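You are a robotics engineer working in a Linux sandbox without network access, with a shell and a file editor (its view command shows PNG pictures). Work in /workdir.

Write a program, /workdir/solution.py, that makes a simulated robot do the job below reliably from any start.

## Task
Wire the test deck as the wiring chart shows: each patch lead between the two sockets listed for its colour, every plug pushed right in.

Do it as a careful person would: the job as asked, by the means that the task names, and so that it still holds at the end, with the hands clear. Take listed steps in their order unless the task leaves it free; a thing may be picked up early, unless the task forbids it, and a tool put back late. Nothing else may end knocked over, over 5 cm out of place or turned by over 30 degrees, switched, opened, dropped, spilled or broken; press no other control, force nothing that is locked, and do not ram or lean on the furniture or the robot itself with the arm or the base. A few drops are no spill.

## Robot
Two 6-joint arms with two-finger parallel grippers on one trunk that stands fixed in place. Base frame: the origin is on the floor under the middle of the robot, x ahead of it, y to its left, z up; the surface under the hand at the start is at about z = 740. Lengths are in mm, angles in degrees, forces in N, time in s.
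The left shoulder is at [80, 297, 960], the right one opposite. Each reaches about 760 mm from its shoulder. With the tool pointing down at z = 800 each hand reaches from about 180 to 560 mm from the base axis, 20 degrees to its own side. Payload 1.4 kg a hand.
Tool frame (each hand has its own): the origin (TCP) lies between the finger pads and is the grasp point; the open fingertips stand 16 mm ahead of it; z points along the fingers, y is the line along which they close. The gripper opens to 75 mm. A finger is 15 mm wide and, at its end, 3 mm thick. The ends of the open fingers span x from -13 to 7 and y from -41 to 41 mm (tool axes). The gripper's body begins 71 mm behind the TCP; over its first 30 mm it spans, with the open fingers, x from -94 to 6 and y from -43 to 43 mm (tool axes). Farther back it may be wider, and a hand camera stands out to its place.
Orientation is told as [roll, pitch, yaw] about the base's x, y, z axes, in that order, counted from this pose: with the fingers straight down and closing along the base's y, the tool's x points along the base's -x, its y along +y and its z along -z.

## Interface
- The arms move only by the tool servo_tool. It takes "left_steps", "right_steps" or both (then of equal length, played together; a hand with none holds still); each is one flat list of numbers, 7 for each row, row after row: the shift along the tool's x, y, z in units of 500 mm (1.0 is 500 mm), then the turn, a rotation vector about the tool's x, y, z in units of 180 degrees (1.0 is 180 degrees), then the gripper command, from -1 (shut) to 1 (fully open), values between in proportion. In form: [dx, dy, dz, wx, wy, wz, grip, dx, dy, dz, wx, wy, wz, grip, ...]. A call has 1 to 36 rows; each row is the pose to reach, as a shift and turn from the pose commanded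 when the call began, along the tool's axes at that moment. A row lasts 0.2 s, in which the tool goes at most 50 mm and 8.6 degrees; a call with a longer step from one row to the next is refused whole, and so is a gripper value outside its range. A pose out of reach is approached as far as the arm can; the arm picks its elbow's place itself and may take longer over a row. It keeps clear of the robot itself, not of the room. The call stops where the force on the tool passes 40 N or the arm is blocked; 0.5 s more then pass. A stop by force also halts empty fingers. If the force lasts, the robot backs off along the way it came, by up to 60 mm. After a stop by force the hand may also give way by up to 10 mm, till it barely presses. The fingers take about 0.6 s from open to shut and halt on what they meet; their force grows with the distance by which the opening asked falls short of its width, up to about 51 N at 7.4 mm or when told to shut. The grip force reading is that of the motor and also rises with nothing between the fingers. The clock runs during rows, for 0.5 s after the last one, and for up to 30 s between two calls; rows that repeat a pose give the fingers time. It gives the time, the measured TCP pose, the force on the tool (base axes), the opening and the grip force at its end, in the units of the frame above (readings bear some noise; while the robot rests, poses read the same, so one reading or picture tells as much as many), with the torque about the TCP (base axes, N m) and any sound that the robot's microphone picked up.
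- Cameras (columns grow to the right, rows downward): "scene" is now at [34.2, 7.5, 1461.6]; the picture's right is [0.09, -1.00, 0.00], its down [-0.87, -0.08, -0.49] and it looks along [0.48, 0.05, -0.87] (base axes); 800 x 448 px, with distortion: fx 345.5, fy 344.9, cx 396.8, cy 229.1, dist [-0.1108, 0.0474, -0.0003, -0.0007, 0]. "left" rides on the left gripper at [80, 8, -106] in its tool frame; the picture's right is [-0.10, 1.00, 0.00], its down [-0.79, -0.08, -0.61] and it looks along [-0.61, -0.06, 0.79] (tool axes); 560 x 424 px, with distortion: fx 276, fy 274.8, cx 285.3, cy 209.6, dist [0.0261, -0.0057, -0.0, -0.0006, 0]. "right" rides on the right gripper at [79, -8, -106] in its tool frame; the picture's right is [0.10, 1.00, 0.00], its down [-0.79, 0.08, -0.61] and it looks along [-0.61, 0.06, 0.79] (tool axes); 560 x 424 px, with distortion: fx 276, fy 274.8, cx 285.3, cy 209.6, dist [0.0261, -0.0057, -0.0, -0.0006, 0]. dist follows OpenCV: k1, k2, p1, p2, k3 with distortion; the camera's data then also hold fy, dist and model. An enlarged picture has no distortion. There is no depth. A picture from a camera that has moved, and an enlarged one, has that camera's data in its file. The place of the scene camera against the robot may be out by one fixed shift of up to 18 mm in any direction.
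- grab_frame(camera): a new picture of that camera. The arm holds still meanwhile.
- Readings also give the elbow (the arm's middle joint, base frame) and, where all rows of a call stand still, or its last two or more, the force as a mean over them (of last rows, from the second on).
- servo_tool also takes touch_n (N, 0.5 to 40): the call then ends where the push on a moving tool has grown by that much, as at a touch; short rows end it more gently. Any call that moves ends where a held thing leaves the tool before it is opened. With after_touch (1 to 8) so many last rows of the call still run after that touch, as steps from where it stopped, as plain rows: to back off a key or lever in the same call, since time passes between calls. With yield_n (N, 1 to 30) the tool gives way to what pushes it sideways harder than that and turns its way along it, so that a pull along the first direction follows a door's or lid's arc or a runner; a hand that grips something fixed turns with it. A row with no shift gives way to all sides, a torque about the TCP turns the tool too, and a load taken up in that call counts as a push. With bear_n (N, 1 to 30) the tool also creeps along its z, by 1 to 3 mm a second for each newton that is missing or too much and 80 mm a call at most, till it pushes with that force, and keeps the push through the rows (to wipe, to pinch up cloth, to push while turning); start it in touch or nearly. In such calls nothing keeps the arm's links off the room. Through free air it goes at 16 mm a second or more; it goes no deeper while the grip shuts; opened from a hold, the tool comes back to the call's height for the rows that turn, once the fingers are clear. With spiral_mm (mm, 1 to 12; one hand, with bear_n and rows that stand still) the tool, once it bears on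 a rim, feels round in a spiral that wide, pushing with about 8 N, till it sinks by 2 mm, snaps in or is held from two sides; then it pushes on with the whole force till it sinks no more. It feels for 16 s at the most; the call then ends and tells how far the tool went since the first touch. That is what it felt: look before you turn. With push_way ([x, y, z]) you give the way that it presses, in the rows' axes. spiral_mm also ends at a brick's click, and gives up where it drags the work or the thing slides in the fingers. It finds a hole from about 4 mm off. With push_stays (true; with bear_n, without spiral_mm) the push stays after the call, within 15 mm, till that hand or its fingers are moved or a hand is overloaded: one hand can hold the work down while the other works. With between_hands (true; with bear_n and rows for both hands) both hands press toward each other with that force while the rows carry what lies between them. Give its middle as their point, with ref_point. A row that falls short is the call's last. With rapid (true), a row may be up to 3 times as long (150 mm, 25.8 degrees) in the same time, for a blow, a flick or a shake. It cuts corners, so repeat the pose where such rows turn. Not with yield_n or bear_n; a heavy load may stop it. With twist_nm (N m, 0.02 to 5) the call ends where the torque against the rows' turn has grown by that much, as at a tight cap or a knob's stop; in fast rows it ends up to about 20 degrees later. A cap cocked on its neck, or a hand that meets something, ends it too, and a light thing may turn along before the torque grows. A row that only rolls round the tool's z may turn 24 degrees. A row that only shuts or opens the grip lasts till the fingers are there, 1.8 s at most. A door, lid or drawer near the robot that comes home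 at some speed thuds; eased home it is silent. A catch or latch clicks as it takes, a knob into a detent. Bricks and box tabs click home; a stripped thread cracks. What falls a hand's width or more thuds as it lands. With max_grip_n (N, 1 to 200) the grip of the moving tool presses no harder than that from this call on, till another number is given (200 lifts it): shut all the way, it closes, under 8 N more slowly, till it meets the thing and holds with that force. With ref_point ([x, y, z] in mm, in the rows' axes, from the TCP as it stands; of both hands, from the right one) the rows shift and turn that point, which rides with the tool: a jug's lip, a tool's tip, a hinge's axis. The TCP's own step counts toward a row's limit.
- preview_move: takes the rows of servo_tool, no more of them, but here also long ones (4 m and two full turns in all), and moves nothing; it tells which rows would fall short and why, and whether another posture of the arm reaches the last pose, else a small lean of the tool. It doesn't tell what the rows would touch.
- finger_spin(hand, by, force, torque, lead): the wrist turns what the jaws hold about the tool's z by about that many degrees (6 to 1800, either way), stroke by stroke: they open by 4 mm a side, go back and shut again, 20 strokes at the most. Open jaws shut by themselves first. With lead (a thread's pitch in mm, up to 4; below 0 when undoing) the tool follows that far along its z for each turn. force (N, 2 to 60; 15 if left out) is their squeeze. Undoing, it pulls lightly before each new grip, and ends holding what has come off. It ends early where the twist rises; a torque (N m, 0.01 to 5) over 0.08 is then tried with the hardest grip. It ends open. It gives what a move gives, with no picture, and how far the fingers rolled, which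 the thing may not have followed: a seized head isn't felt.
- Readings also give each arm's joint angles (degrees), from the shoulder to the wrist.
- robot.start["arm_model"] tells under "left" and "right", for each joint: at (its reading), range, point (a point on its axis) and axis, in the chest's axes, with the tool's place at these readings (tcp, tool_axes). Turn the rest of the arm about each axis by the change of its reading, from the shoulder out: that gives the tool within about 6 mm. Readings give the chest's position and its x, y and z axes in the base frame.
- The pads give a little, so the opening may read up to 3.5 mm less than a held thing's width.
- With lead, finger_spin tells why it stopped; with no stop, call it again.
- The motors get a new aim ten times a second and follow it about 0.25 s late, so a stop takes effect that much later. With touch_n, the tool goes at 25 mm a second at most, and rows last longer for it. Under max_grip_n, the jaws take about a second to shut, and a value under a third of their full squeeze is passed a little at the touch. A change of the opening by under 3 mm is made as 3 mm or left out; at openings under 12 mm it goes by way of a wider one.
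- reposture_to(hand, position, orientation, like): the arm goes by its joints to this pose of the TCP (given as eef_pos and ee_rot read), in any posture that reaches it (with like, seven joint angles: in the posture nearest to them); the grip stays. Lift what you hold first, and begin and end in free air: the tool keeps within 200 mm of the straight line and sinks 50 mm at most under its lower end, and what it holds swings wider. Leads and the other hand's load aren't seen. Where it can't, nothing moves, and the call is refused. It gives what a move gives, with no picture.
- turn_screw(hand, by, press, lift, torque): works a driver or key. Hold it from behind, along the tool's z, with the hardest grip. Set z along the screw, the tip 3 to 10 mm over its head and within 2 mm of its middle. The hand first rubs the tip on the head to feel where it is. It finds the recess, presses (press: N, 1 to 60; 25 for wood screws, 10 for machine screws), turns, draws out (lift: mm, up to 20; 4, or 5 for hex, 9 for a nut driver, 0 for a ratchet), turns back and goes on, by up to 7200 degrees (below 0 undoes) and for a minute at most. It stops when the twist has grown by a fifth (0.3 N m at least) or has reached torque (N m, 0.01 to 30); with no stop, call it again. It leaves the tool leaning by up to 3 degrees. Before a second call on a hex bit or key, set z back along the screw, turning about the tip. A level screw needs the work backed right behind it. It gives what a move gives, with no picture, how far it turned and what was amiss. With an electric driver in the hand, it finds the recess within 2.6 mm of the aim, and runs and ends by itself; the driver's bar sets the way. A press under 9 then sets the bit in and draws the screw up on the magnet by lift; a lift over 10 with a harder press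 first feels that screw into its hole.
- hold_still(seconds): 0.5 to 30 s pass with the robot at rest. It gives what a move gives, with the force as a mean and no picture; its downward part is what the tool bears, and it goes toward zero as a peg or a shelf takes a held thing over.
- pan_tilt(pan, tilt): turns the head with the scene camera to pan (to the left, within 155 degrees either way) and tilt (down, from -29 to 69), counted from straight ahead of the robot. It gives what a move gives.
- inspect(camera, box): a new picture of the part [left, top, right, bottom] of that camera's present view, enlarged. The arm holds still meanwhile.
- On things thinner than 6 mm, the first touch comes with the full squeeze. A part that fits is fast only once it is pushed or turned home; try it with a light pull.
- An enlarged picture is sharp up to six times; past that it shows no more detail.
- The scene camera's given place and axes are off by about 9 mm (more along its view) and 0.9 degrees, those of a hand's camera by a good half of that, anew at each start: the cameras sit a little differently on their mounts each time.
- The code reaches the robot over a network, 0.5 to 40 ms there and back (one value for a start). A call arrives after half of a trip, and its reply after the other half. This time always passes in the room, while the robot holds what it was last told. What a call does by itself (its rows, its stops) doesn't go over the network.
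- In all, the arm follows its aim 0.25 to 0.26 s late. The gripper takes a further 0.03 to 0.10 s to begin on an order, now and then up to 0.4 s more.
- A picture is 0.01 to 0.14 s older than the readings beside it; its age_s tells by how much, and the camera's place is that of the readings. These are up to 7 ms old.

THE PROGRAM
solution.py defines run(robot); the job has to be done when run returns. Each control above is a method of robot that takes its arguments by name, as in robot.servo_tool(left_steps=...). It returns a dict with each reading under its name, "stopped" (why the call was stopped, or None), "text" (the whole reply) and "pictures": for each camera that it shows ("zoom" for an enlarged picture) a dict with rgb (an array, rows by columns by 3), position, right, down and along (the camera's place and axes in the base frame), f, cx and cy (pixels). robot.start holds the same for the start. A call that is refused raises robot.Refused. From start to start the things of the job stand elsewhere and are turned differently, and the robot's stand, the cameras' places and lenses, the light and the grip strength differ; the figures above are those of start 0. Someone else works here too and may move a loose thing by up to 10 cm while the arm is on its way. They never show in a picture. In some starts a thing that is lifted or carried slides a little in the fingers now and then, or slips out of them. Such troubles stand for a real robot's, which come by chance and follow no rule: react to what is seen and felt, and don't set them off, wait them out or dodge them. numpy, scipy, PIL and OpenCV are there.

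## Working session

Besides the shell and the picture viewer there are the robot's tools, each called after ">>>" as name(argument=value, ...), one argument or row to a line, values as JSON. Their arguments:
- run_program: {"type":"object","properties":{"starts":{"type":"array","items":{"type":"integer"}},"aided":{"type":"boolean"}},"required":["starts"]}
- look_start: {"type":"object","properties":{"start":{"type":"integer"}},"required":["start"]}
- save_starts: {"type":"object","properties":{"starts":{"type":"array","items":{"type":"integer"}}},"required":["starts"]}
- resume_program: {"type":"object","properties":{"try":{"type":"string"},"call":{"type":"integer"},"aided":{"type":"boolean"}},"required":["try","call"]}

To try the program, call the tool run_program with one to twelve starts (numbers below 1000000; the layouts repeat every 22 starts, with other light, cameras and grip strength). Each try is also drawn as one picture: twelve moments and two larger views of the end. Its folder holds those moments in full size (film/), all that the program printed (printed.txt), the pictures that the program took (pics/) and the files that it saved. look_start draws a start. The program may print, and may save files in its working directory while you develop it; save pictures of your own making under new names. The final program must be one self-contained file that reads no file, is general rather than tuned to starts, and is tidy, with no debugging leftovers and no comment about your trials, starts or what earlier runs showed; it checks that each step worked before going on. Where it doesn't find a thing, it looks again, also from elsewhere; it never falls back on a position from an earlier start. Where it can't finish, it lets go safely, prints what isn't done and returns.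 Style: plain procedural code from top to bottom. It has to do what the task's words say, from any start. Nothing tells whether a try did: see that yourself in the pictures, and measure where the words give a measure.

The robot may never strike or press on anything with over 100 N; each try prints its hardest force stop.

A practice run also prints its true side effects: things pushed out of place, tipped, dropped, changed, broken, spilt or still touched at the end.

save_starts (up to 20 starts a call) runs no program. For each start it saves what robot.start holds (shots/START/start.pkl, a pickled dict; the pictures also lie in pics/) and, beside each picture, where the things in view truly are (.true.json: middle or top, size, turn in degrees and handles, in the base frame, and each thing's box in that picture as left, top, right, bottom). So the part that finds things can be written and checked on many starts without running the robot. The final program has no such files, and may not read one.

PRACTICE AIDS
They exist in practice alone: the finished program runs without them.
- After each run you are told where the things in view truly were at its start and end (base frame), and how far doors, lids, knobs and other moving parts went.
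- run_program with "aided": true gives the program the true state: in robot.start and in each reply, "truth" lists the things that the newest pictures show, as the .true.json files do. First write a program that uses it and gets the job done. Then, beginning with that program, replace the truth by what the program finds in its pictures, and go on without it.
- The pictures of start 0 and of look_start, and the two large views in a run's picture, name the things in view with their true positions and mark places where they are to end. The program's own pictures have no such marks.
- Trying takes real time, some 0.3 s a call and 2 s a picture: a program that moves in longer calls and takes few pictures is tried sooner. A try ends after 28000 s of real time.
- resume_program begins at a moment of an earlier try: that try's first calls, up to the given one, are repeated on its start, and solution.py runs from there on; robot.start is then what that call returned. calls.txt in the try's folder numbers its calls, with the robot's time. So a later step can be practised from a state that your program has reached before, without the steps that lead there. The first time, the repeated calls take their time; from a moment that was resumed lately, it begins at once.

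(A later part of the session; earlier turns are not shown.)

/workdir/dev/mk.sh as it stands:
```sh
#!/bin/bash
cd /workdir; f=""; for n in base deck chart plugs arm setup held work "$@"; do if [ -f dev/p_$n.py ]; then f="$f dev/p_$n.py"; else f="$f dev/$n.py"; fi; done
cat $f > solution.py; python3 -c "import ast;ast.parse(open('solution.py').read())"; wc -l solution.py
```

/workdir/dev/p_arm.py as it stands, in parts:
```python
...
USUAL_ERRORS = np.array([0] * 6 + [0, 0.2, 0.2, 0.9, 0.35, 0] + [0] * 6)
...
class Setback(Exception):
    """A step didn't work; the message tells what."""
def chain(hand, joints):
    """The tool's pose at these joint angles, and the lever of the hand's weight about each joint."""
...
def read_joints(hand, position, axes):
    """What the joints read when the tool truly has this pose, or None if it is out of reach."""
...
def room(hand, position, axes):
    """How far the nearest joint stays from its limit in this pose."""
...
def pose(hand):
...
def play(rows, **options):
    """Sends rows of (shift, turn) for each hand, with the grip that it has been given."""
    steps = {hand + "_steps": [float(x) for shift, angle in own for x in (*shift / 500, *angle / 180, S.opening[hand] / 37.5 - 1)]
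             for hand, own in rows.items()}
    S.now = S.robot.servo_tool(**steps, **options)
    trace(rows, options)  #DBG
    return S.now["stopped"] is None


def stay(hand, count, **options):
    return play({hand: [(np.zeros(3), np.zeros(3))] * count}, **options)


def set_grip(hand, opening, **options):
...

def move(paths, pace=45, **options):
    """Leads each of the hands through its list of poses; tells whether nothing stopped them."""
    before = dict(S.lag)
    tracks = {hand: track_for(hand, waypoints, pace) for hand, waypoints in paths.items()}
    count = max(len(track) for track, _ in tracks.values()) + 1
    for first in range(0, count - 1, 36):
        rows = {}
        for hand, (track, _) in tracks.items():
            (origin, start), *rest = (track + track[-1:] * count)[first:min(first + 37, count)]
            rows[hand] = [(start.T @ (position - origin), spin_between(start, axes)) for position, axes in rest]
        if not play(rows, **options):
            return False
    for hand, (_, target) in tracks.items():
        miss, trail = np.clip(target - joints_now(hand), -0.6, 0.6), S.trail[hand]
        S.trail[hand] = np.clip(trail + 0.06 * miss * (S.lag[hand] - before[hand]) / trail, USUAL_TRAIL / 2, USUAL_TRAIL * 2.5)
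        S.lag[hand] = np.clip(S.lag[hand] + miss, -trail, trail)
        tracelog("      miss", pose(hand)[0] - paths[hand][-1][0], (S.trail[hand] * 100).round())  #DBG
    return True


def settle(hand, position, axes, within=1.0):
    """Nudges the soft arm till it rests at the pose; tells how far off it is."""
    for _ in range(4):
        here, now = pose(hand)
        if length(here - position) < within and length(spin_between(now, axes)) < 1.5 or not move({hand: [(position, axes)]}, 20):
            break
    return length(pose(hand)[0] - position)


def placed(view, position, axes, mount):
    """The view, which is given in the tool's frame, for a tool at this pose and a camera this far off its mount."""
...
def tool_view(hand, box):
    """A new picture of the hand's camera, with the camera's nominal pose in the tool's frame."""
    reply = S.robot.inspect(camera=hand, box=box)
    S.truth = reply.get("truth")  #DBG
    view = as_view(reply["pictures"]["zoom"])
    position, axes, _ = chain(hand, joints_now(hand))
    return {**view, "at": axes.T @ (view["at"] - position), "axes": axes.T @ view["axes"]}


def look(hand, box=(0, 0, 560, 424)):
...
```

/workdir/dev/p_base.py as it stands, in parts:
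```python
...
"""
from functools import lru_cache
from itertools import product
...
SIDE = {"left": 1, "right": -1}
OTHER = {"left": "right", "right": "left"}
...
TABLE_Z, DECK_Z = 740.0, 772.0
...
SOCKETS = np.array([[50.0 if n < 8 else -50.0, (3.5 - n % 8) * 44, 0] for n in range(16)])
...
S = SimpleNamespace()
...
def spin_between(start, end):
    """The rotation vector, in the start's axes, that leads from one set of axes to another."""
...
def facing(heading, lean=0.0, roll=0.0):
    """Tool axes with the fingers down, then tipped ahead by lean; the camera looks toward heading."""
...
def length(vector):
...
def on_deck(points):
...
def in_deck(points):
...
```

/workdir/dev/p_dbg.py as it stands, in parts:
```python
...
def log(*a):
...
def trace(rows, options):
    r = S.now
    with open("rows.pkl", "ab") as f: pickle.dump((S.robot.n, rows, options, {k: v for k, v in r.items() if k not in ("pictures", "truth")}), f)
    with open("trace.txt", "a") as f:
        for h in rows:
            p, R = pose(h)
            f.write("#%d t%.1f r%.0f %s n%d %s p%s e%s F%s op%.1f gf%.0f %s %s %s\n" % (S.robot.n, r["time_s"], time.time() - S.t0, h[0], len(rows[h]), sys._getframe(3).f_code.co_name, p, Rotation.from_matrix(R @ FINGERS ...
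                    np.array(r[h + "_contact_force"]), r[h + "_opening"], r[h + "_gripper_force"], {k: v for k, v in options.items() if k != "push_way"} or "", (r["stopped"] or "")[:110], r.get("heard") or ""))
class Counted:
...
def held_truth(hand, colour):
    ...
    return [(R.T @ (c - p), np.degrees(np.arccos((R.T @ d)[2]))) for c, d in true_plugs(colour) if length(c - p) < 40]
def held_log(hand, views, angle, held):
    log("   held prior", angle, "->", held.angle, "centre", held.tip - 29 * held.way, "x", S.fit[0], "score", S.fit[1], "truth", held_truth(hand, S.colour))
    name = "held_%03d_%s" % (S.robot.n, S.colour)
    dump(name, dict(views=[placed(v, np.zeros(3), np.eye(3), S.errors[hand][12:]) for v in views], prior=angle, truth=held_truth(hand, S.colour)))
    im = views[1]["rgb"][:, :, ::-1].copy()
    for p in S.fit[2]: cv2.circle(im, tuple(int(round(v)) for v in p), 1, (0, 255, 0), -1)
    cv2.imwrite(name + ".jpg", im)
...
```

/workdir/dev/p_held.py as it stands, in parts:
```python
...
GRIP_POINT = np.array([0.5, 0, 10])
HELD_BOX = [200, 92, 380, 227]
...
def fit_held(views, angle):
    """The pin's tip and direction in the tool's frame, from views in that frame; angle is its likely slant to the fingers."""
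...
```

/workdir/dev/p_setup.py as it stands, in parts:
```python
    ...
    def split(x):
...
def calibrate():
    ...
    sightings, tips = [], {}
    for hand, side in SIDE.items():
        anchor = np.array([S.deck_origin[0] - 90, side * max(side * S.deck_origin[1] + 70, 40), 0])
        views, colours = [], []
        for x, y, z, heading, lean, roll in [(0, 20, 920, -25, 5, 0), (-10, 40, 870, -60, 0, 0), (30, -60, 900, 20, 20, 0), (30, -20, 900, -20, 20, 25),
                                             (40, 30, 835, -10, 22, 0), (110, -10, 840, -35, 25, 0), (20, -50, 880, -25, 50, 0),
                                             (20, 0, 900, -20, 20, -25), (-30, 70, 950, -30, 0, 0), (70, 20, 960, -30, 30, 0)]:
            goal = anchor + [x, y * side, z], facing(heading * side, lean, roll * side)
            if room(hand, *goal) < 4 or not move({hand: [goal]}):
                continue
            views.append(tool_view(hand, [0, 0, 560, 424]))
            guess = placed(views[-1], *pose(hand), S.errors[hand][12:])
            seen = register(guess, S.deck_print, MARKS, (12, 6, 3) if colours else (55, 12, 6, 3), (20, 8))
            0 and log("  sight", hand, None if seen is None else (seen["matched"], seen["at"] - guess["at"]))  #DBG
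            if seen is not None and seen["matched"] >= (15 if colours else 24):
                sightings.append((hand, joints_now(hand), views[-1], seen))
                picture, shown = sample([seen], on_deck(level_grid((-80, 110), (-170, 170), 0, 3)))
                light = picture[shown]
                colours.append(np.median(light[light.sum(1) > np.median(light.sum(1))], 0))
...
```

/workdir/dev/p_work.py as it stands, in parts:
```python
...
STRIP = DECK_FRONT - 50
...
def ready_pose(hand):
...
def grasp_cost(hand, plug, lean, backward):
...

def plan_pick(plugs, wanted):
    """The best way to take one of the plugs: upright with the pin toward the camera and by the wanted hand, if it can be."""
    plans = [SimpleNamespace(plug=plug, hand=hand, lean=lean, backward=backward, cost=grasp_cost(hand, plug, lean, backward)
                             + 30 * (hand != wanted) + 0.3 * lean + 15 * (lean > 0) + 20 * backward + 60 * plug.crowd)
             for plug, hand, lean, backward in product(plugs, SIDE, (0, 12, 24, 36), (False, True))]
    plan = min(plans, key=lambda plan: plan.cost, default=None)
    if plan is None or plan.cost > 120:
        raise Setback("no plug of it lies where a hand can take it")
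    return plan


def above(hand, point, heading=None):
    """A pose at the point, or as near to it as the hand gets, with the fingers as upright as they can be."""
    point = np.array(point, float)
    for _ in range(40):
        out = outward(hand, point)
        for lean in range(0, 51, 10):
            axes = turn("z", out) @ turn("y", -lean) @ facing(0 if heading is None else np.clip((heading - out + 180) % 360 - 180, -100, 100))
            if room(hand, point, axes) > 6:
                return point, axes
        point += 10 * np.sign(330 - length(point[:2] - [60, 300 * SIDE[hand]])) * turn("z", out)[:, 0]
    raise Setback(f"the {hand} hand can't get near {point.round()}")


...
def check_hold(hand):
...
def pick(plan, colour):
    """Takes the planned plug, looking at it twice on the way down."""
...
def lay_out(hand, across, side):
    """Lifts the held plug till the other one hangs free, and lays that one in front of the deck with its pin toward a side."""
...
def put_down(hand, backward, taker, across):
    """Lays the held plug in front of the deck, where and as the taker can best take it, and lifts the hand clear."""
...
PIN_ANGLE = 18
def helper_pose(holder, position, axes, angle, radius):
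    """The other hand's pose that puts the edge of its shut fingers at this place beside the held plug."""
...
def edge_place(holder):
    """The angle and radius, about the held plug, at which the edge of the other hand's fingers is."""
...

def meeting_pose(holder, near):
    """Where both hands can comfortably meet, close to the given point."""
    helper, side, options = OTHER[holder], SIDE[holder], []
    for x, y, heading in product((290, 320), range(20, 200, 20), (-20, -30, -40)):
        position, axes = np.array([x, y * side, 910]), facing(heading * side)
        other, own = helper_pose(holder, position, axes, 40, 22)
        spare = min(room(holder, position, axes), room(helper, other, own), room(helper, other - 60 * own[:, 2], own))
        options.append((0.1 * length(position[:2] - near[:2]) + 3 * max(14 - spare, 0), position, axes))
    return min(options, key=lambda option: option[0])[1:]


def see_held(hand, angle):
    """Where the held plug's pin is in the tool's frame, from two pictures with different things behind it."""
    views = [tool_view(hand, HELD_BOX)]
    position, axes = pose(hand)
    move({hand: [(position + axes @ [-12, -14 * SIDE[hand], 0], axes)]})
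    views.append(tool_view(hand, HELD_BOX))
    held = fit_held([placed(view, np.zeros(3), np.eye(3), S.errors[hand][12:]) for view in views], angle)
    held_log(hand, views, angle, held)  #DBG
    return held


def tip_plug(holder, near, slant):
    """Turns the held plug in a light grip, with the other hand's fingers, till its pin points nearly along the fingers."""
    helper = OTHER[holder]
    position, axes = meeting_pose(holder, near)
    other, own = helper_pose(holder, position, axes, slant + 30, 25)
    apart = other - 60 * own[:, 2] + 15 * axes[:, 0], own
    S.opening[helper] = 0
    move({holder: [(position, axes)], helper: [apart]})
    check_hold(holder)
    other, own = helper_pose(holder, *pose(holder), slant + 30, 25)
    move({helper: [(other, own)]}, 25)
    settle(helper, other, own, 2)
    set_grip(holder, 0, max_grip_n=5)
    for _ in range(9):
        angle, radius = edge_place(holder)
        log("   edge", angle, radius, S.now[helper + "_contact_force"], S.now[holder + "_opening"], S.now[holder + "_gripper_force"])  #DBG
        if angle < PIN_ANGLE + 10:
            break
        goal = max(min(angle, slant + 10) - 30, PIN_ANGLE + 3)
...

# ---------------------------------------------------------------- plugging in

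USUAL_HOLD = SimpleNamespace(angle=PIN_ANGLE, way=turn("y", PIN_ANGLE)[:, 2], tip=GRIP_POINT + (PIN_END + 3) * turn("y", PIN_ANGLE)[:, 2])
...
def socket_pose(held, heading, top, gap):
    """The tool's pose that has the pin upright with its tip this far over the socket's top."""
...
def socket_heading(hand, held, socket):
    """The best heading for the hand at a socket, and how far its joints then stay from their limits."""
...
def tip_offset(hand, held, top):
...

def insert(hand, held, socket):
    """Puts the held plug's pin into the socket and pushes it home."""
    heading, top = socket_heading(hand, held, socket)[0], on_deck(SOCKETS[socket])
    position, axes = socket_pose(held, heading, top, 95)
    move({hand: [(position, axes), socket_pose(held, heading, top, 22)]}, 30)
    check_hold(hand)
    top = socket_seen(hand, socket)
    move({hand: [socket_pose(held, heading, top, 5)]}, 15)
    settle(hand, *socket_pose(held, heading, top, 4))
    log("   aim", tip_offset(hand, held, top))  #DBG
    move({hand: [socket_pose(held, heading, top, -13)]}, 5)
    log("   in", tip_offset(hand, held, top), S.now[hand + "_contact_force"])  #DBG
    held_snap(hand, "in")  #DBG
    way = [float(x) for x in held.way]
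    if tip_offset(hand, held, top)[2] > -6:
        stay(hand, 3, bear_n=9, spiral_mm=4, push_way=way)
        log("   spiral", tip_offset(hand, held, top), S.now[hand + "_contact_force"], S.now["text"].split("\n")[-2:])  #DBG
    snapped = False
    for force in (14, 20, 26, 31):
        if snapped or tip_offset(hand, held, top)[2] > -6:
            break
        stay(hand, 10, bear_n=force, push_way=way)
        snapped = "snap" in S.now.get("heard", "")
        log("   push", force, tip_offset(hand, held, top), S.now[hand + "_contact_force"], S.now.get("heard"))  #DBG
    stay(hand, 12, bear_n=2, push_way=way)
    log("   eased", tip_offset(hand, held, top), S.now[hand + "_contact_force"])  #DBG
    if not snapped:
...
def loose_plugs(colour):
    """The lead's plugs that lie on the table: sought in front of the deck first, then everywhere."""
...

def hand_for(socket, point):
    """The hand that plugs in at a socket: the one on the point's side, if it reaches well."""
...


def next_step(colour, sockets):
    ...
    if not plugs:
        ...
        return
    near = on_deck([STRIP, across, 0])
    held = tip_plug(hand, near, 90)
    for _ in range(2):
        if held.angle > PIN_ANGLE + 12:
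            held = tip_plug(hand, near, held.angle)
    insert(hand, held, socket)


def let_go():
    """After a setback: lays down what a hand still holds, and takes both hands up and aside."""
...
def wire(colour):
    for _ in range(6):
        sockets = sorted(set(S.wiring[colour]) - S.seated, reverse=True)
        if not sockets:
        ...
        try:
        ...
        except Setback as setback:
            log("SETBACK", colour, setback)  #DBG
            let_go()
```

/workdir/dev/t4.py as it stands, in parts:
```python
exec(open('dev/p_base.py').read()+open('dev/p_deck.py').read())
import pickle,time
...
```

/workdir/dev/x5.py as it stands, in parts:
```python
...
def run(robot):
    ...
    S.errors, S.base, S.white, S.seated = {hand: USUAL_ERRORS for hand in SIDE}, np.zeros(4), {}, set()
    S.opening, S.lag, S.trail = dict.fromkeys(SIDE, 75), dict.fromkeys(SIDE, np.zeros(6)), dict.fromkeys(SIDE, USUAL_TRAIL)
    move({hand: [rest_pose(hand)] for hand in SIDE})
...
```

```bash
cd /workdir; sed -i "1s/'arm','work'/'arm','held','work'/" dev/t15.py; python3 dev/t15.py
```

```text
890 0
     (330, -20, -15, -45, 23, 21, 145, array([ 54.,   7., 126.,  22.,  84., -94.]))
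     (360, -20, -15, -45, 15, 18, 175, array([ 49.,  11., 121.,  23.,  82., -97.]))
890 60
     (330, -10, -15, -30, 23, 21, 146, array([ 56.,  11., 130.,  -0.,  77., -94.]))
     (390, -20, 0, -30, 24, 19, 150, array([ 56.,  20., 125., -10.,  95., -96.]))
890 120
     (390, -20, 0, -30, 22, 22, 150, array([ 60.,  29., 111.,  -4.,  98., -93.]))
     (330, 0, -15, -15, 19, 21, 162, array([ 57.,  21., 129., -23.,  69., -93.]))
890 180
     (360, 0, 0, 0, 26, 20, 170, array([ 59.,  41., 122., -56.,  75., -95.]))
     (390, -10, 0, 0, 22, 23, 167, array([ 60.,  44., 116., -53.,  85., -92.]))
890 240
     (360, 0, 0, 0, 27, 21, 170, array([ 63.,  48., 107., -47.,  79., -94.]))
     (300, 10, -15, -15, 21, 20, 166, array([ 65.,  36., 104., -12.,  68., -94.]))
1000 0
     (330, -10, -15, -45, 16, 9, 163, array([  50.,   -1.,  107.,   50.,   78., -106.]))
     (300, -10, -15, -45, 21, 13, 133, array([  55.,   -5.,  111.,   49.,   80., -102.]))
1000 60
     (300, 0, -15, -30, 12, 11, 145, array([  56.,   -3.,  117.,   29.,   71., -102.]))
     (360, -10, 0, -30, 13, 12, 142, array([  56.,    2.,  118.,   15.,   88., -103.]))
1000 120
     (360, -10, 0, -45, 13, 14, 148, array([  62.,   21.,   88.,   41.,   96., -101.]))
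     (300, 0, -15, -45, 15, 11, 157, array([  63.,   17.,   87.,   52.,   79., -104.]))
1000 180
     (390, -20, 15, 0, 18, 13, 139, array([  64.,   32.,  112.,  -42.,  103., -102.]))
     (390, -10, 15, 0, 18, 10, 161, array([  60.,   30.,  116.,  -44.,   89., -105.]))
1000 240
     (390, -20, 15, 0, 18, 14, 139, array([  67.,   41.,   95.,  -34.,  106., -101.]))
     (390, -10, 15, 0, 19, 11, 161, array([  64.,   39.,  100.,  -37.,   93., -104.]))
1090 0
     (390, -50, 45, -30, 23, 15, 116, array([  65.,   13.,  108.,   18.,  153., -100.]))
     (390, -40, 45, -45, 26, 16, 111, array([ 65.,  15.,  98.,  40., 151., -94.]))
1090 60
     (390, -50, 45, -30, 16, 15, 116, array([ 68.,  25.,  90.,  29., 155., -93.]))
     (390, -10, 15, -45, 15, 2, 145, array([  58.,    8.,   91.,   43.,  105., -113.]))
1090 120
     (390, -30, 45, -45, 19, 13, 107, array([  70.,   32.,   75.,   39.,  148., -102.]))
     (390, -20, 30, -45, 14, 10, 114, array([  67.,   24.,   79.,   40.,  129., -105.]))
1090 180
     (390, -50, 30, 0, 11, 7, 118, array([  71.,   37.,   86.,  -21.,  142., -108.]))
     (390, -10, 30, 0, 16, -4, 158, 0)
1090 240
     (390, -10, 30, 0, 17, -3, 158, 0)
     (360, 0, 30, 0, 16, -5, 157, 0)
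```

```bash
cd /workdir; cat > dev/t15.py <<'E'
exec(''.join(open(f'dev/p_{n}.py').read() for n in('base','arm','held','work','dbg')))
S.errors={h:USUAL_ERRORS*1. for h in SIDE}; S.base=np.zeros(4)
def box(x0,x1,y,z0,z1): return np.array([[a,b,c] for a in np.linspace(x0,x1,6) for b in np.linspace(-y,y,5) for c in np.linspace(z0,z1,5)])
B=np.vstack([box(-94,7,50,-71,-210),box(55,100,25,-85,-130),box(-50,7,20,-40,-71),box(-10,7,10,-40,35)])
def gap(a,b): return length((a[0]+B@a[1].T)[:,None]-(b[0]+B@b[1].T)).min()
for y in range(-60,261,40):
    t=np.clip(y,0,180)
    P=np.array([330,y,900.]);A=facing(-20+t/6,-15,-45+t/4)
    os=[helper_pose('left',P,A,a,23) for a in (120,20)]
    aps=[(o[0]-70*o[1][:,2]+20*A[:,0],o[1]) for o in os]
    far=(aps[0][0]+[0,-130,20],aps[0][1])
    j0,j1=read_joints('right',*far),read_joints('right',*ready_pose('right'))
    g=min(gap((P,A),chain('right',j)[:2]) for j in np.linspace(j0,j1,20))
    j2=read_joints('right',*aps[1])
    g2=min(gap((P,A),chain('right',j)[:2]) for j in np.linspace(j2,j1,20))
    low=min((chain('right',j)[0]+B@chain('right',j)[1].T)[:,2].min() for j in np.linspace(j0,j1,20))
    print(y,round(room('left',P,A)),[round(room('right',*o)) for o in os+aps+[far]],'trunk',[round((o[0]+B@o[1].T)[:,0].min()) for o in os+aps+[far]],'gap',round(g),round(g2),'low',round(low),round((os[1][0]+B@os[1][1].T)[:,2].min()),j2.round())
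E
python3 dev/t15.py
```

```text
-60 23 [17, 14, 19, 16, -10] trunk [169, 166, 139, 137, 139] gap 129 38 low 947 851 [ 47. -17. 129.  44.  81. -99.]
-20 22 [21, 19, 24, 21, 1] trunk [169, 166, 139, 137, 139] gap 129 38 low 947 851 [ 53. -10. 124.  41.  84. -94.]
20 21 [23, 21, 25, 23, 6] trunk [166, 165, 136, 135, 136] gap 136 38 low 947 850 [ 56.  -8. 124.  33.  83. -92.]
60 21 [22, 21, 23, 21, 4] trunk [167, 168, 137, 138, 137] gap 136 38 low 946 849 [ 56.  -8. 131.  17.  78. -94.]
100 18 [22, 21, 22, 20, 4] trunk [174, 177, 146, 149, 146] gap 134 37 low 935 850 [ 55.  -4. 137.  -1.  71. -95.]
140 15 [24, 23, 22, 22, 6] trunk [186, 190, 162, 166, 162] gap 133 37 low 920 852 [ 54.   5. 140. -21.  64. -93.]
180 12 [28, 27, 26, 25, 12] trunk [202, 205, 183, 186, 183] gap 132 37 low 900 855 [ 54.  16. 139. -41.  56. -90.]
220 12 [29, 29, 28, 27, 18] trunk [202, 205, 183, 186, 183] gap 131 37 low 895 855 [ 58.  22. 131. -39.  60. -88.]
260 12 [30, 30, 29, 29, 22] trunk [202, 205, 183, 186, 183] gap 131 37 low 892 855 [ 61.  27. 122. -37.  63. -86.]
```

```bash
cd /workdir; python3 - <<'E'
import re
p='dev/p_arm.py'; s=open(p).read()
s=s.replace('''    trace(rows, options)  #DBG
    return S.now["stopped"] is None
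''','''    trace(rows, options)  #DBG
''')
s=s.replace('''    return play({hand: [(np.zeros(3), np.zeros(3))] * count}, **options)''','''    play({hand: [(np.zeros(3), np.zeros(3))] * count}, **options)''')
s=s.replace('''def move(paths, pace=45, **options):
    """Leads each of the hands through its list of poses; tells whether nothing stopped them."""''','''def move(paths, pace=45):
    """Leads each of the hands through its list of poses."""''')
s=s.replace('''        if not play(rows, **options):
            return False
    for hand, (_, target) in tracks.items():
''','''        play(rows)
        if S.now["stopped"]:
            raise Setback("a move was stopped")
    for hand, (_, target) in tracks.items():
        if length(pose(hand)[0] - paths[hand][-1][0]) > 25:
            raise Setback(f"the {hand} hand was held up")
''')
s=s.replace('''(S.trail[hand] * 100).round())  #DBG
    return True
''','''(S.trail[hand] * 100).round())  #DBG
''')
s=s.replace('''    """Nudges the soft arm till it rests at the pose; tells how far off it is."""
    for _ in range(4):
        here, now = pose(hand)
        if length(here - position) < within and length(spin_between(now, axes)) < 1.5 or not move({hand: [(position, axes)]}, 20):
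            break
    return length(pose(hand)[0] - position)
''','''    """Nudges the soft arm till it rests at the pose."""
    for _ in range(4):
        here, now = pose(hand)
        if length(here - position) < within and length(spin_between(now, axes)) < 1.5:
            break
        move({hand: [(position, axes)]}, 20)
''')
open(p,'w').write(s)
p='dev/p_setup.py'; s=open(p).read()
s=s.replace('''            if room(hand, *goal) < 4 or not move({hand: [goal]}):
                continue
''','''            if room(hand, *goal) < 4:
                continue
            with suppress(Setback):
                move({hand: [goal]})
''')
open(p,'w').write(s)
p='dev/p_base.py'; s=open(p).read()
s=s.replace("from functools import lru_cache","from contextlib import suppress\nfrom functools import lru_cache")
open(p,'w').write(s)
p='dev/p_dbg.py'; s=open(p).read()
s=s.replace('''(r["stopped"] or "")[:110], r.get("heard") or ""))''','''(r["stopped"] or "")[:110], (r.get("heard") or "") + "".join(" SHORT " + l[-90:] for l in r["text"].split("\\n") if "out of reach" in l)))''')
s=s.replace('''def held_log(hand, views, angle, held):''','''def held_log(hand, views, angle, held, sides=()):''')
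s=s.replace('''prior=angle, truth=held_truth(hand, S.colour)))''','''prior=angle, truth=held_truth(hand, S.colour), sides=sides, hand=hand))
    for n, v in enumerate(sides): cv2.imwrite(name.replace("held", "side%d" % n) + ".jpg", v["rgb"][:, :, ::-1])''')
open(p,'w').write(s)

p='dev/p_work.py'; s=open(p).read()
a=s.index("def meeting_pose"); b=s.index("# ---------------------------------------------------------------- plugging in")
s=s[:a]+'''def meeting_pose(holder, near):
    """A pose close to the given point at which the other hand gets to the held plug without nearing the trunk."""
    side = SIDE[holder]
    out = np.clip(side * near[1], -60, 240)
    share = np.clip(out / 180, 0, 1)
    return np.array([340, out * side, 900]), facing((30 * share - 20) * side, -13, (45 * share - 45) * side)


def side_view(holder):
    """The other hand's picture of the held plug, with the camera's pose in the holder's tool frame."""
    helper, (position, axes) = OTHER[holder], pose(holder)
    other, own = pose(helper)
    x, y, z = (own.T @ (position + axes @ (GRIP_POINT + [6, 0, 6]) - other) - S.mount[helper]["at"]) @ S.mount[helper]["axes"]
    u, v = 285 + 276 * x / z, 210 + 276 * y / z
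    view = look(helper, [int(n) for n in (u - 72, v - 54, u + 72, v + 54)])
    return {**view, "at": axes.T @ (view["at"] - position), "axes": axes.T @ view["axes"]}


def see_held(holder, angle):
    """Where the held plug's pin is in the tool's frame, from both hands' pictures with different things behind it."""
    views, sides = [tool_view(holder, HELD_BOX)], [side_view(holder)]
    position, axes = pose(holder)
    move({holder: [(position + [0, 12 * SIDE[holder], 22], axes)]})
    views.append(tool_view(holder, HELD_BOX))
    sides.append(side_view(holder))
    truth = held_truth(holder, S.colour)  #DBG
    held = fit_held([placed(view, np.zeros(3), np.eye(3), S.errors[holder][12:]) for view in views], truth[0][1] if truth else angle)
    held_log(holder, views, angle, held, sides)  #DBG
    return held


def tip_plug(holder, slant):
    """Turns the held plug in a light grip, with the other hand's fingers, till its pin points nearly along the fingers."""
    helper, axes = OTHER[holder], pose(holder)[1]
    other, own = helper_pose(holder, *pose(holder), slant + 30, 25)
    S.opening[helper] = 0
    move({helper: [(other - 60 * own[:, 2] + 15 * axes[:, 0], own)]})
    move({helper: [(other, own)]}, 25)
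    settle(helper, other, own, 2)
    set_grip(holder, 0, max_grip_n=5)
    for _ in range(8):
        angle, radius = edge_place(holder)
        log("   edge", angle, radius, S.now[helper + "_contact_force"], S.now[holder + "_opening"], S.now[holder + "_gripper_force"])  #DBG
        if angle < PIN_ANGLE + 10:
            break
        goal = max(min(angle, slant + 10) - 35, PIN_ANGLE + 3)
        move({helper: [helper_pose(holder, *pose(holder), a, 23) for a in np.linspace(angle, goal, 3)[1:]]}, 6)
    set_grip(holder, 0, max_grip_n=200)
    other, own = pose(helper)
    move({helper: [(other + 20 * axes[:, 0], own), (other + 15 * axes[:, 0] - 60 * own[:, 2], own)]})
    check_hold(holder)
    return see_held(holder, min(angle - 5, slant))


def turn_upright(holder, near):
    move({holder: [meeting_pose(holder, near)]}, 30)
    check_hold(holder)
    angle = 90
    for _ in range(3):
        held = tip_plug(holder, angle)
        angle = held.angle
        if PIN_ANGLE - 15 < angle < PIN_ANGLE + 14:
            move({OTHER[holder]: [ready_pose(OTHER[holder])]})
            return held
        if angle < PIN_ANGLE:
            break
    raise Setback("its plug couldn't be turned upright")


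'''+s[b:]
s=s.replace('''    near = on_deck([STRIP, across, 0])
    held = tip_plug(hand, near, 90)
    for _ in range(2):
        if held.angle > PIN_ANGLE + 12:
            held = tip_plug(hand, near, held.angle)
    insert(hand, held, socket)
''','''    anchor = socket if len(sockets) == 2 else next(n for n in S.wiring[colour] if n != socket)
    held = turn_upright(hand, on_deck([STRIP, SOCKETS[anchor][1], 0]))
    insert(hand, held, socket, len(sockets) == 2 and SOCKETS[socket][0] > 0)
''')
s=s.replace('''def insert(hand, held, socket):''','''def insert(hand, held, socket, low):''')
s=s.replace('''    position, axes = socket_pose(held, heading, top, 95)
    move({hand: [(position, axes), socket_pose(held, heading, top, 22)]}, 30)
''','''    way_in = socket_pose(held, heading, top - 55 * S.deck_axes[:, 0], 48) if low else socket_pose(held, heading, top, 85)
    move({hand: [way_in, socket_pose(held, heading, top, 22)]}, 30)
''')
s=s.replace("for force in (14, 20, 26, 31):\n        if snapped or tip_offset(hand, held, top)[2] > -6:","for force in (14, 20, 25, 30):\n        if snapped or tip_offset(hand, held, top)[2] > -6 or length(tip_offset(hand, held, top)[:2]) > 8:")
a=s.index("def plan_pick"); b=s.index("def above")
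s=s[:a]+'''def plan_pick(plugs, takers):
    """The best way to take one of the plugs. Directly means upright, with the pin toward the camera, by one of the takers."""
    plans = []
    for plug, hand, lean, backward in product(plugs, SIDE, (0, 12, 24, 36), (False, True)):
        direct = hand in takers and lean == 0 and not backward
        failed = sum(length(plug.at - old.plug.at) < 15 and hand == old.hand and (1 + (lean == old.lean)) for old in S.failed)
        cost = (grasp_cost(hand, plug, lean, backward) + 40 * (not direct) + 0.3 * lean + 10 * backward + 60 * plug.crowd
                + 0.2 * max(-SIDE[hand] * plug.at[1] - 20, 0) + 15 * failed)
        plans.append(SimpleNamespace(plug=plug, hand=hand, lean=lean, backward=backward, direct=direct, cost=cost))
    plan = min(plans, key=lambda plan: plan.cost, default=None)
    if plan is None or plan.cost > 130:
        raise Setback("no plug of it lies where a hand can take it")
    return plan


'''+s[b:]
a=s.index("def hand_for"); b=s.index("    anchor = socket if")
s=s[:a]+'''def hands_for(socket):
    """The hands that reach a socket well, the nearer one first."""
    across = on_deck(SOCKETS[socket])[1]
    near = "left" if across > 0 else "right"
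    return [near] + [OTHER[near]] * bool(abs(across) < 70 and socket_heading(OTHER[near], USUAL_HOLD, socket)[1] > 9)


def next_step(colour, sockets):
    """Takes a loose plug of the lead and plugs it into the first of its free sockets, or brings it within better reach."""
    plugs = S.plugs.pop(colour, None) or loose_plugs(colour)
    if not plugs:
        raise Setback("no loose plug of it was found")
    socket = sockets[0]
    plan = plan_pick(plugs, hands_for(socket))
    hand, across = plan.hand, SOCKETS[socket][1]
    wanted = hand if hand in hands_for(socket) else OTHER[hand]
    log(colour, socket + 1, "t=%d" % S.now["time_s"], "#%d" % S.robot.n, wanted, plan.hand, plan.lean, plan.backward, "cost", plan.cost, in_deck(plan.plug.at), plan.plug.way)  #DBG
    S.failed.append(plan)
    pick(plan, colour)
    S.failed.pop()
    if len(sockets) == 2:
        if hand != wanted:
            across = in_deck(np.array([S.deck_origin[0] + STRIP, 0, DECK_Z]))[1]
        side = SIDE[hands_for(sockets[1])[0] if plan.direct else wanted]
        lay_out(hand, across + (90 if hand == wanted else 50) * side, side)
    if not plan.direct:
        put_down(hand, plan.backward, wanted, across - 50 * SIDE[wanted])
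        return
'''+s[b:]
s=s.replace("sockets = sorted(set(S.wiring[colour]) - S.seated, reverse=True)","sockets = sorted(set(S.wiring[colour]) - S.seated, key=lambda n: (SOCKETS[n][0], abs(SOCKETS[n][1])))")
s=s.replace('''            log("SETBACK", colour, setback)  #DBG
            let_go()''','''            log("SETBACK", colour, setback)  #DBG
            with suppress(Setback):
                let_go()''')
open(p,'w').write(s)
p='dev/p_arm.py'; s=open(p).read()
s=s.replace('''    return {**view, "at": axes.T @ (view["at"] - position), "axes": axes.T @ view["axes"]}
''','''    S.mount[hand] = {"at": axes.T @ (view["at"] - position), "axes": axes.T @ view["axes"]}
    return {**view, **S.mount[hand]}
''')
open(p,'w').write(s)
p='dev/x5.py'; s=open(p).read()
s=s.replace("    S.opening, S.lag","    S.failed, S.mount = [], {}\n    S.opening, S.lag")
open(p,'w').write(s)
E
sed -i 's/for _ in range(6):\n        sockets/XX/' dev/p_work.py; dev/mk.sh dbg x5
```

```text
1165 solution.py
```

>>> run_program(
  starts=[26,27,28,29],
  aided=true,
)

```text
start 26: the program ran to its end; ended at 800 s after 541 calls; force stops 1, the hardest at 40 N; side effects: none; picture: runs/018_start26/film.png
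truly, at the start (base frame, mm): blue patch lead middle [523.0, 492.0, 743.0]; blue banana plug middle [427.0, 469.0, 746.0], turned -61.0 degrees; blue banana plug middle [452.0, 423.0, 746.0], turned -62.0 degrees; red patch lead middle [458.0, 312.0, 743.0]; red banana plug middle [371.0, 360.0, 746.0], turned -104.0 degrees; red banana plug middle [359.0, 310.0, 746.0], turned -104.0 degrees; white patch lead middle [469.0, -248.0, 743.0]; white banana plug middle [402.0, -174.0, 746.0], turned -123.0 degrees; white banana plug middle [374.0, -218.0, 746.0], turned -123.0 degrees; yellow patch lead middle [372.0, -287.0, 743.0]; yellow banana plug middle [276.0, -261.0, 746.0], turned -90.0 degrees; yellow banana plug middle [276.0, -313.0, 746.0], turned -90.0 degrees; purple patch lead middle [634.0, 402.0, 743.0]; purple banana plug middle [552.0, 459.0, 746.0], turned -110.0 degrees; purple banana plug middle [535.0, 410.0, 746.0], turned -110.0 degrees; black patch lead middle [670.0, 353.0, 744.0]
truly, at the end (base frame, mm): blue patch lead middle [523.0, 492.0, 743.0]; blue banana plug middle [427.0, 469.0, 746.0], turned -61.0 degrees; blue banana plug middle [452.0, 423.0, 746.0], turned -62.0 degrees; red patch lead middle [458.0, 312.0, 743.0]; red banana plug middle [371.0, 360.0, 746.0], turned -104.0 degrees; red banana plug middle [359.0, 310.0, 746.0], turned -104.0 degrees; white patch lead middle [244.0, 161.0, 761.0]; white banana plug middle [284.0, 225.0, 746.0], turned -79.0 degrees; white banana plug middle [302.0, 198.0, 746.0], turned -103.0 degrees; yellow patch lead middle [372.0, -286.0, 743.0]; yellow banana plug middle [276.0, -261.0, 746.0], turned -90.0 degrees; yellow banana plug middle [276.0, -313.0, 746.0], turned -90.0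 degrees; purple patch lead middle [634.0, 402.0, 743.0]; purple banana plug middle [552.0, 459.0, 746.0], turned -110.0 degrees; purple banana plug middle [535.0, 410.0, 746.0], turned -110.0 degrees; black patch lead middle [670.0, 353.0, 744.0]

start 27: the program ran to its end; ended at 740 s after 532 calls; force stops 0; side effects: none; picture: runs/018_start27/film.png
truly, at the start (base frame, mm): blue patch lead middle [467.0, 446.0, 743.0]; blue banana plug middle [368.0, 469.0, 746.0], turned -72.0 degrees; blue banana plug middle [384.0, 419.0, 746.0], turned -72.0 degrees; red patch lead middle [368.0, 227.0, 743.0]; red banana plug middle [272.0, 247.0, 746.0], turned -89.0 degrees; red banana plug middle [273.0, 195.0, 746.0], turned -89.0 degrees; white patch lead middle [401.0, -236.0, 743.0]; white banana plug middle [302.0, -249.0, 746.0], turned -67.0 degrees; white banana plug middle [322.0, -297.0, 746.0], turned -67.0 degrees; yellow patch lead middle [476.0, -408.0, 743.0]; yellow banana plug middle [408.0, -336.0, 746.0], turned -121.0 degrees; yellow banana plug middle [381.0, -380.0, 746.0], turned -121.0 degrees; purple patch lead middle [731.0, 336.0, 743.0]; purple banana plug middle [650.0, 392.0, 746.0], turned -110.0 degrees; purple banana plug middle [632.0, 344.0, 746.0], turned -110.0 degrees; black patch lead middle [631.0, 313.0, 743.0]
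truly, at the end (base frame, mm): blue patch lead middle [324.0, -192.0, 770.0]; blue banana plug middle [294.0, -177.0, 746.0], turned 150.0 degrees; blue banana plug middle [276.0, -186.0, 746.0], turned 155.0 degrees; red patch lead middle [368.0, 227.0, 743.0]; red banana plug middle [272.0, 247.0, 746.0], turned -89.0 degrees; red banana plug middle [273.0, 195.0, 746.0], turned -89.0 degrees; white patch lead middle [308.0, -103.0, 757.0]; white banana plug middle [310.0, -132.0, 746.0], turned 101.0 degrees; white banana plug middle [303.0, -209.0, 747.0], turned -20.0 degrees; yellow patch lead middle [476.0, -408.0, 743.0]; yellow banana plug middle [408.0, -336.0, 746.0], turned -121.0 degrees; yellow banana plug middle [381.0, -380.0, 746.0], turned -121.0 degrees; purple patch lead middle [313.0, -85.0, 755.0]; purple banana plug middle [280.0, -107.0, 747.0], turned 166.0 degrees; purple banana plug middle [333.0, -167.0, 747.0], turned 22.0 degrees; black patch lead middle [632.0, 313.0, 743.0]

start 28: the program ran to its end; ended at 465 s after 315 calls; force stops 1, the hardest at 41 N; side effects: none; picture: runs/018_start28/film.png
truly, at the start (base frame, mm): blue patch lead middle [368.0, 312.0, 743.0]; blue banana plug middle [273.0, 340.0, 746.0], turned -91.0 degrees; blue banana plug middle [272.0, 288.0, 746.0], turned -91.0 degrees; red patch lead middle [413.0, 155.0, 743.0]; red banana plug middle [335.0, 212.0, 746.0], turned -117.0 degrees; red banana plug middle [311.0, 166.0, 746.0], turned -117.0 degrees; white patch lead middle [380.0, -325.0, 743.0]; white banana plug middle [290.0, -284.0, 746.0], turned -100.0 degrees; white banana plug middle [281.0, -335.0, 746.0], turned -100.0 degrees; yellow patch lead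 middle [538.0, -412.0, 743.0]; yellow banana plug middle [436.0, -422.0, 746.0], turned -56.0 degrees; yellow banana plug middle [465.0, -464.0, 746.0], turned -56.0 degrees; purple patch lead middle [666.0, 235.0, 743.0]; purple banana plug middle [586.0, 301.0, 746.0], turned -116.0 degrees; purple banana plug middle [572.0, 251.0, 746.0], turned -118.0 degrees; black patch lead middle [629.0, 172.0, 744.0]
truly, at the end (base frame, mm): blue patch lead middle [368.0, 312.0, 743.0]; blue banana plug middle [273.0, 340.0, 746.0], turned -91.0 degrees; blue banana plug middle [272.0, 288.0, 746.0], turned -91.0 degrees; red patch lead middle [413.0, 155.0, 743.0]; red banana plug middle [335.0, 212.0, 746.0], turned -117.0 degrees; red banana plug middle [311.0, 166.0, 746.0], turned -117.0 degrees; white patch lead middle [382.0, -319.0, 743.0]; white banana plug middle [302.0, -247.0, 746.0], turned -122.0 degrees; white banana plug middle [283.0, -325.0, 746.0], turned -106.0 degrees; yellow patch lead middle [456.0, -91.0, 799.0]; yellow banana plug middle [375.0, -151.0, 781.0], turned -68.0 degrees; yellow banana plug middle [475.0, -107.0, 781.0], turned -51.0 degrees; purple patch lead middle [666.0, 235.0, 743.0]; purple banana plug middle [586.0, 301.0, 746.0], turned -116.0 degrees; purple banana plug middle [572.0, 251.0, 746.0], turned -118.0 degrees; black patch lead middle [629.0, 172.0, 744.0]

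start 29: the program ran to its end; ended at 536 s after 418 calls; force stops 1, the hardest at 40 N; side effects: none; picture: runs/018_start29/film.png
truly, at the start (base frame, mm): blue patch lead middle [423.0, 264.0, 743.0]; blue banana plug middle [342.0, 322.0, 746.0], turned -110.0 degrees; blue banana plug middle [324.0, 273.0, 746.0], turned -111.0 degrees; red patch lead middle [386.0, 139.0, 743.0]; red banana plug middle [313.0, 185.0, 746.0], turned -125.0 degrees; red banana plug middle [283.0, 142.0, 746.0], turned -125.0 degrees; white patch lead middle [466.0, -385.0, 743.0]; white banana plug middle [379.0, -337.0, 746.0], turned -103.0 degrees; white banana plug middle [367.0, -387.0, 746.0], turned -104.0 degrees; yellow patch lead middle [393.0, -489.0, 743.0]; yellow banana plug middle [306.0, -441.0, 746.0], turned -104.0 degrees; yellow banana plug middle [294.0, -492.0, 746.0], turned -104.0 degrees; purple patch lead middle [626.0, 296.0, 743.0]; purple banana plug middle [548.0, 358.0, 746.0], turned -113.0 degrees; purple banana plug middle [527.0, 311.0, 746.0], turned -113.0 degrees; black patch lead middle [607.0, 186.0, 743.0]
truly, at the end (base frame, mm): blue patch lead middle [381.0, -299.0, 787.0]; blue banana plug middle [375.0, -239.0, 781.0], turned -116.0 degrees; blue banana plug middle [343.0, -399.0, 746.0], turned 22.0 degrees; red patch lead middle [386.0, 139.0, 743.0]; red banana plug middle [313.0, 185.0, 746.0], turned -125.0 degrees; red banana plug middle [283.0, 142.0, 746.0], turned -125.0 degrees; white patch lead middle [472.0, -390.0, 743.0]; white banana plug middle [393.0, -335.0, 746.0], turned -107.0 degrees; white banana plug middle [367.0, -387.0, 746.0], turned -105.0 degrees; yellow patch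 lead middle [393.0, -489.0, 743.0]; yellow banana plug middle [306.0, -441.0, 746.0], turned -104.0 degrees; yellow banana plug middle [294.0, -492.0, 746.0], turned -104.0 degrees; purple patch lead middle [314.0, -27.0, 757.0]; purple banana plug middle [287.0, -49.0, 746.0], turned -133.0 degrees; purple banana plug middle [287.0, -82.0, 746.0], turned 95.0 degrees; black patch lead middle [607.0, 186.0, 743.0]
```

```bash
cd /workdir; cat > dev/lg.sh <<'E'
#!/bin/bash
# compact log: dev/lg.sh RUN [from] [count]
grep -vE "^   plugs|^chart|^fit|^ \[|^   edge|^   grip|^   eased|^   open" runs/$1/log.txt | sed -E 's/held prior/held/; s/ x \[[^]]*\]//; s/\[\(\(//; s/\)\)\]//; s/([0-9]\.[0-9])[0-9]+/\1/g; s/\[.head pan.*hand\): //; s/  +/ /g' | cut -c1-130 | tail -n +${2:-1} | head -${3:-60}
E
chmod +x dev/lg.sh; dev/lg.sh 018_start28 1 62; grep -h SHORT runs/018*/trace.txt | cut -c1-50,130-260 | head -12
```

```text
calls 55 69.0 deck [441.7 -89.4 772. ]
yellow 14 t=65 #55 right right 0 False cost 2.0 [ 15.3 -333.4 -26. ] 214
 down [-0. -1.1 -0.9]
 held 21.7 -> 29.7 centre [ 1. 0.1 14.5] score 0.5 truth [-0.9, 9.1, 14.7]), (31.0
 socket 34 [-1.2 0.8 -0.8] [-0.2 -0. 0. ]
 aim [-0.1 -0.1 3.7]
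 in [ 0.9 0.7 -7.7] [-1.4, -0.8, 6.5]
 push 14 [ 1.3 0.7 -11.6] [-5.8, -2.3, 15.1] None
 push 20 [ 1.6 0.6 -16.8] [-6.6, -2.1, 19.7] snap
yellow 5 t=138 #100 right right 0 False cost 46.9 [-110.5 -131.4 -26. ] 192
SETBACK yellow a move was stopped
yellow 5 t=153 #116 right right 0 False cost 76.6 [-110.5 -131.4 -26. ] 190
 down [ 1.8 -0.5 -15.8]
 held 11.1 -> 10.8 centre [ 3.7 0.3 22.2] score 0.5 truth [-0.4, 9.5, 26.5]), (22.4
 socket 22 [-0.4 1.5 -0.1] [ 0. -0.2 0.2]
 aim [-0.2 -0.2 3.6]
 in [-1.4 -0.4 -6.4] [-0.5, -0.5, 4.2]
 push 14 [ -1. -0.6 -14.6] [-0.8, -0.8, 12.3] snap
green 15 t=212 #161 right right 24 False cost 47.2 [ 184.5 -352.4 -26. ] 170
 down [-1.2 0. -1.2]
green 15 t=245 #177 right right 0 False cost 4.6 [-154.3 -67.9 -26. ] 112
 down [-0.6 -2.2 -3.2]
 held 11.6 -> 19.0 centre [-0.2 0.2 16.2] score 0.4 truth []
 socket 21 [-0.4 0.1 -0.3] [-0.1 -0. 0.2]
 aim [-2.6 -1.8 2.3]
 in [-2.1 -0.7 -1. ] [-3.1, -1.2, 15.2]
 spiral [-1.6 -0.6 -0.5] [-0.9, -1.5, 10.9] ['head pan, tilt: [0.1, 57.9]', 'stops so far: 1, the hardest at 41 N']
SETBACK green its plug didn't go home in socket 15
green 15 t=337 #226 right right 0 False cost 11.6 [-132.7 -111.6 -26. ] 114
 down [ 0.4 -0.9 -0.9]
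 held 12.2 -> 19.7 centre [ 3.7 -0.2 17.9] score 0.4 truth []
 socket 23 [-0.4 -0.2 -1.4] [-0.2 -0.1 0.2]
 aim [-1.3 -0.5 3.4]
 in [-2. -0.8 -7.4] [-2.1, -0.1, 8.6]
 push 14 [ -1.7 -0.7 -10.2] [-4.2, -0.5, 13.5] None
 push 20 [ -2.4 -1. -14.5] [-6.2, -1.9, 20.8] snap
green 6 t=407 #273 right right 0 False cost 1.1 [-152.1 -161.9 -26. ] 200
 down [ 2.6 -0.5 -0.7]
 held 28.7 -> 24.7 centre [ 1.5 0.4 12.5] score 0.5 truth []
 socket 15 [-0.7 1.2 -0.7] [-0.1 -0.1 0.2]
 aim [-0.8 0.3 3.8]
 in [ 3.3 0.1 -6.8] [-1.1, -0.6, 3.9]
 push 14 [ 4.1 -0.5 -18.7] [-4.9, -1.3, 13.6] snap
calls 315 642.5
#226 t314.1 r401 l n3 pick p[285.2 221.  770.5] e[e arm would meet the robot's body; short by 12.0 mm and 1.0 degrees)
#238 t326.3 r409 l n2 pick p[280.8 219.8 775.8] e[he arm would meet the robot's body; short by 6.0 mm and 0.0 degrees)
#240 t328.0 r409 l n3 pick p[285.2 220.6 769.9] e[rm would meet the robot's body; short by 10.0 mm and 1.0 degrees)
#203 t273.2 r411 l n16 pick p[262.3  41.7 818.6] ethe arm would meet the robot's body; short by 5.0 mm and 3.0 degrees)
#203 t273.2 r411 r n16 pick p[ 327.8 -389.5  980.6the arm would meet the robot's body; short by 5.0 mm and 3.0 degrees)
#205 t274.1 r412 l n4 pick p[262.3  41.7 818.6] e[e arm would meet the robot's body; short by 24.0 mm and 2.0 degrees)
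#212 t284.9 r418 r n19 pick p[262.4  45.3 820.1] e arm would meet the robot's body; short by 5.0 mm and 3.0 degrees)
#212 t284.9 r418 l n19 pick p[328.8 388.2 977.9] em would meet the robot's body; short by 5.0 mm and 3.0 degrees)
#214 t285.7 r419 r n4 pick p[262.4  45.3 820.1] e[rm would meet the robot's body; short by 23.0 mm and 1.0 degrees)
#223 t297.6 r425 l n4 pick p[284.7  49.5 796.1] e[e arm would meet the robot's body; short by 15.0 mm and 0.0 degrees)
#225 t299.0 r427 l n3 pick p[284.4  49.8 796. ] e[e arm would meet the robot's body; short by 16.0 mm and 1.0 degrees)
#154 t198.2 r265 l n9 loose_plugs p[ 161.4  594.2 oint 4 at its end (1 is at the shoulder); short by 13.0 mm and 3.0 degrees)
```

```bash
cd /workdir; for s in 26 27 29; do echo == $s; grep -hE "^[a-z]+ [0-9]+ t=|SETBACK" runs/018_start$s/log.txt | cut -c1-100 | head -24; done
```

```text
== 26
white 10 t=64 #55 left right 0 False cost 40.00 [ -45.7 -285.9  -26. ] 148
white 10 t=95 #72 left left 0 False cost 6.31 [-139.1 -111.2  -26. ] 178
SETBACK white its plug didn't go home in socket 10
white 10 t=190 #123 left left 0 False cost 0.22 [-128.2  184.7  -26. ] 98
SETBACK white its plug couldn't be turned upright
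white 10 t=292 #204 left left 0 True cost 51.05 [-143.5  159.9  -26. ] 12
SETBACK white a move was stopped
white 10 t=308 #220 left left 12 True cost 54.33 [-126.9  134.7  -26. ] 348
SETBACK white the fingers didn't close on its plug
white 10 t=321 #233 left left 12 True cost 69.63 [-143.5  159.9  -26. ] 12
SETBACK white the fingers didn't close on its plug
orange 12 t=335 #246 left right 12 False cost 43.63 [ 135.8 -248.3  -26. ] 198
orange 12 t=366 #263 left left 0 False cost 0.01 [-146.3   23.9  -26. ] 82
orange 13 t=446 #305 left left 0 False cost 18.00 [-129.7   67.7  -26. ] 178
SETBACK orange its plug didn't go home in socket 13
orange 13 t=548 #377 left left 0 False cost 0.01 [-127.9  -19.3  -26. ] 94
SETBACK orange its plug couldn't be turned upright
orange 13 t=633 #449 left left 0 False cost 0.03 [-131.1   41.7  -26. ] 86
SETBACK orange its plug didn't go home in socket 13
orange 13 t=715 #493 left left 0 False cost 16.42 [-117.9  -16.5  -26. ] 86
SETBACK orange its plug didn't go home in socket 13
== 27
purple 4 t=65 #55 left left 36 False cost 53.99 [229.1 375.2 -26. ] 162
purple 4 t=97 #71 left left 0 False cost 0.00 [-125.8  139.6  -26. ] 92
SETBACK purple its plug couldn't be turned upright
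purple 4 t=176 #131 left left 0 False cost 0.00 [-118.3   23.5  -26. ] 28
SETBACK purple its plug couldn't be turned upright
purple 4 t=269 #202 left left 36 True cost 61.51 [-114.9   53.5  -26. ] 16
SETBACK purple the left hand was held up
purple 4 t=280 #211 right right 36 True cost 68.28 [-114.9   53.5  -26. ] 16
SETBACK purple the right hand was held up
purple 4 t=292 #220 left left 24 True cost 82.61 [-114.9   53.5  -26. ] 16
SETBACK purple the left hand was held up
blue 16 t=305 #230 right left 0 False cost 40.57 [-52.9 454.9 -26. ] 198
blue 16 t=337 #249 right right 0 False cost 44.50 [-135.9   52.8  -26. ] 144
SETBACK blue its plug didn't go home in socket 16
blue 16 t=447 #320 right right 0 False cost 0.04 [ -81.8 -237.   -26. ] 204
SETBACK blue its plug didn't go home in socket 16
blue 16 t=536 #378 right right 0 False cost 12.11 [-124.8 -160.4  -26. ] 268
SETBACK blue its plug couldn't be turned upright
blue 16 t=634 #456 right right 0 True cost 51.44 [-141.9 -248.2  -26. ] 340
blue 16 t=660 #472 right right 0 False cost 4.64 [-181.4 -285.7  -26. ] 254
SETBACK blue its plug couldn't be turned upright
== 29
purple 4 t=64 #55 right left 0 False cost 43.60 [106.3 393.7 -26. ] 156
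purple 4 t=96 #72 right right 0 False cost 22.47 [-107.4   24.7  -26. ] 314
SETBACK purple its plug didn't go home in socket 4
SETBACK purple no loose plug of it was found
SETBACK purple no loose plug of it was found
SETBACK purple no loose plug of it was found
SETBACK purple no loose plug of it was found
blue 16 t=213 #184 right left 0 False cost 40.34 [-96.3 356.3 -26. ] 160
blue 16 t=243 #203 right right 0 False cost 12.59 [-138.9  155.3  -26. ] 122
SETBACK blue its plug couldn't be turned upright
blue 16 t=327 #264 right right 0 False cost 0.03 [-146.9 -189.8  -26. ] 68
SETBACK blue its plug couldn't be turned upright
blue 16 t=412 #328 right right 0 False cost 5.78 [-167.6 -213.1  -26. ] 212
blue 8 t=482 #376 right right 0 False cost 0.00 [-114.4 -233.4  -26. ] 172
SETBACK blue the left hand was held up
SETBACK blue a move was stopped
```

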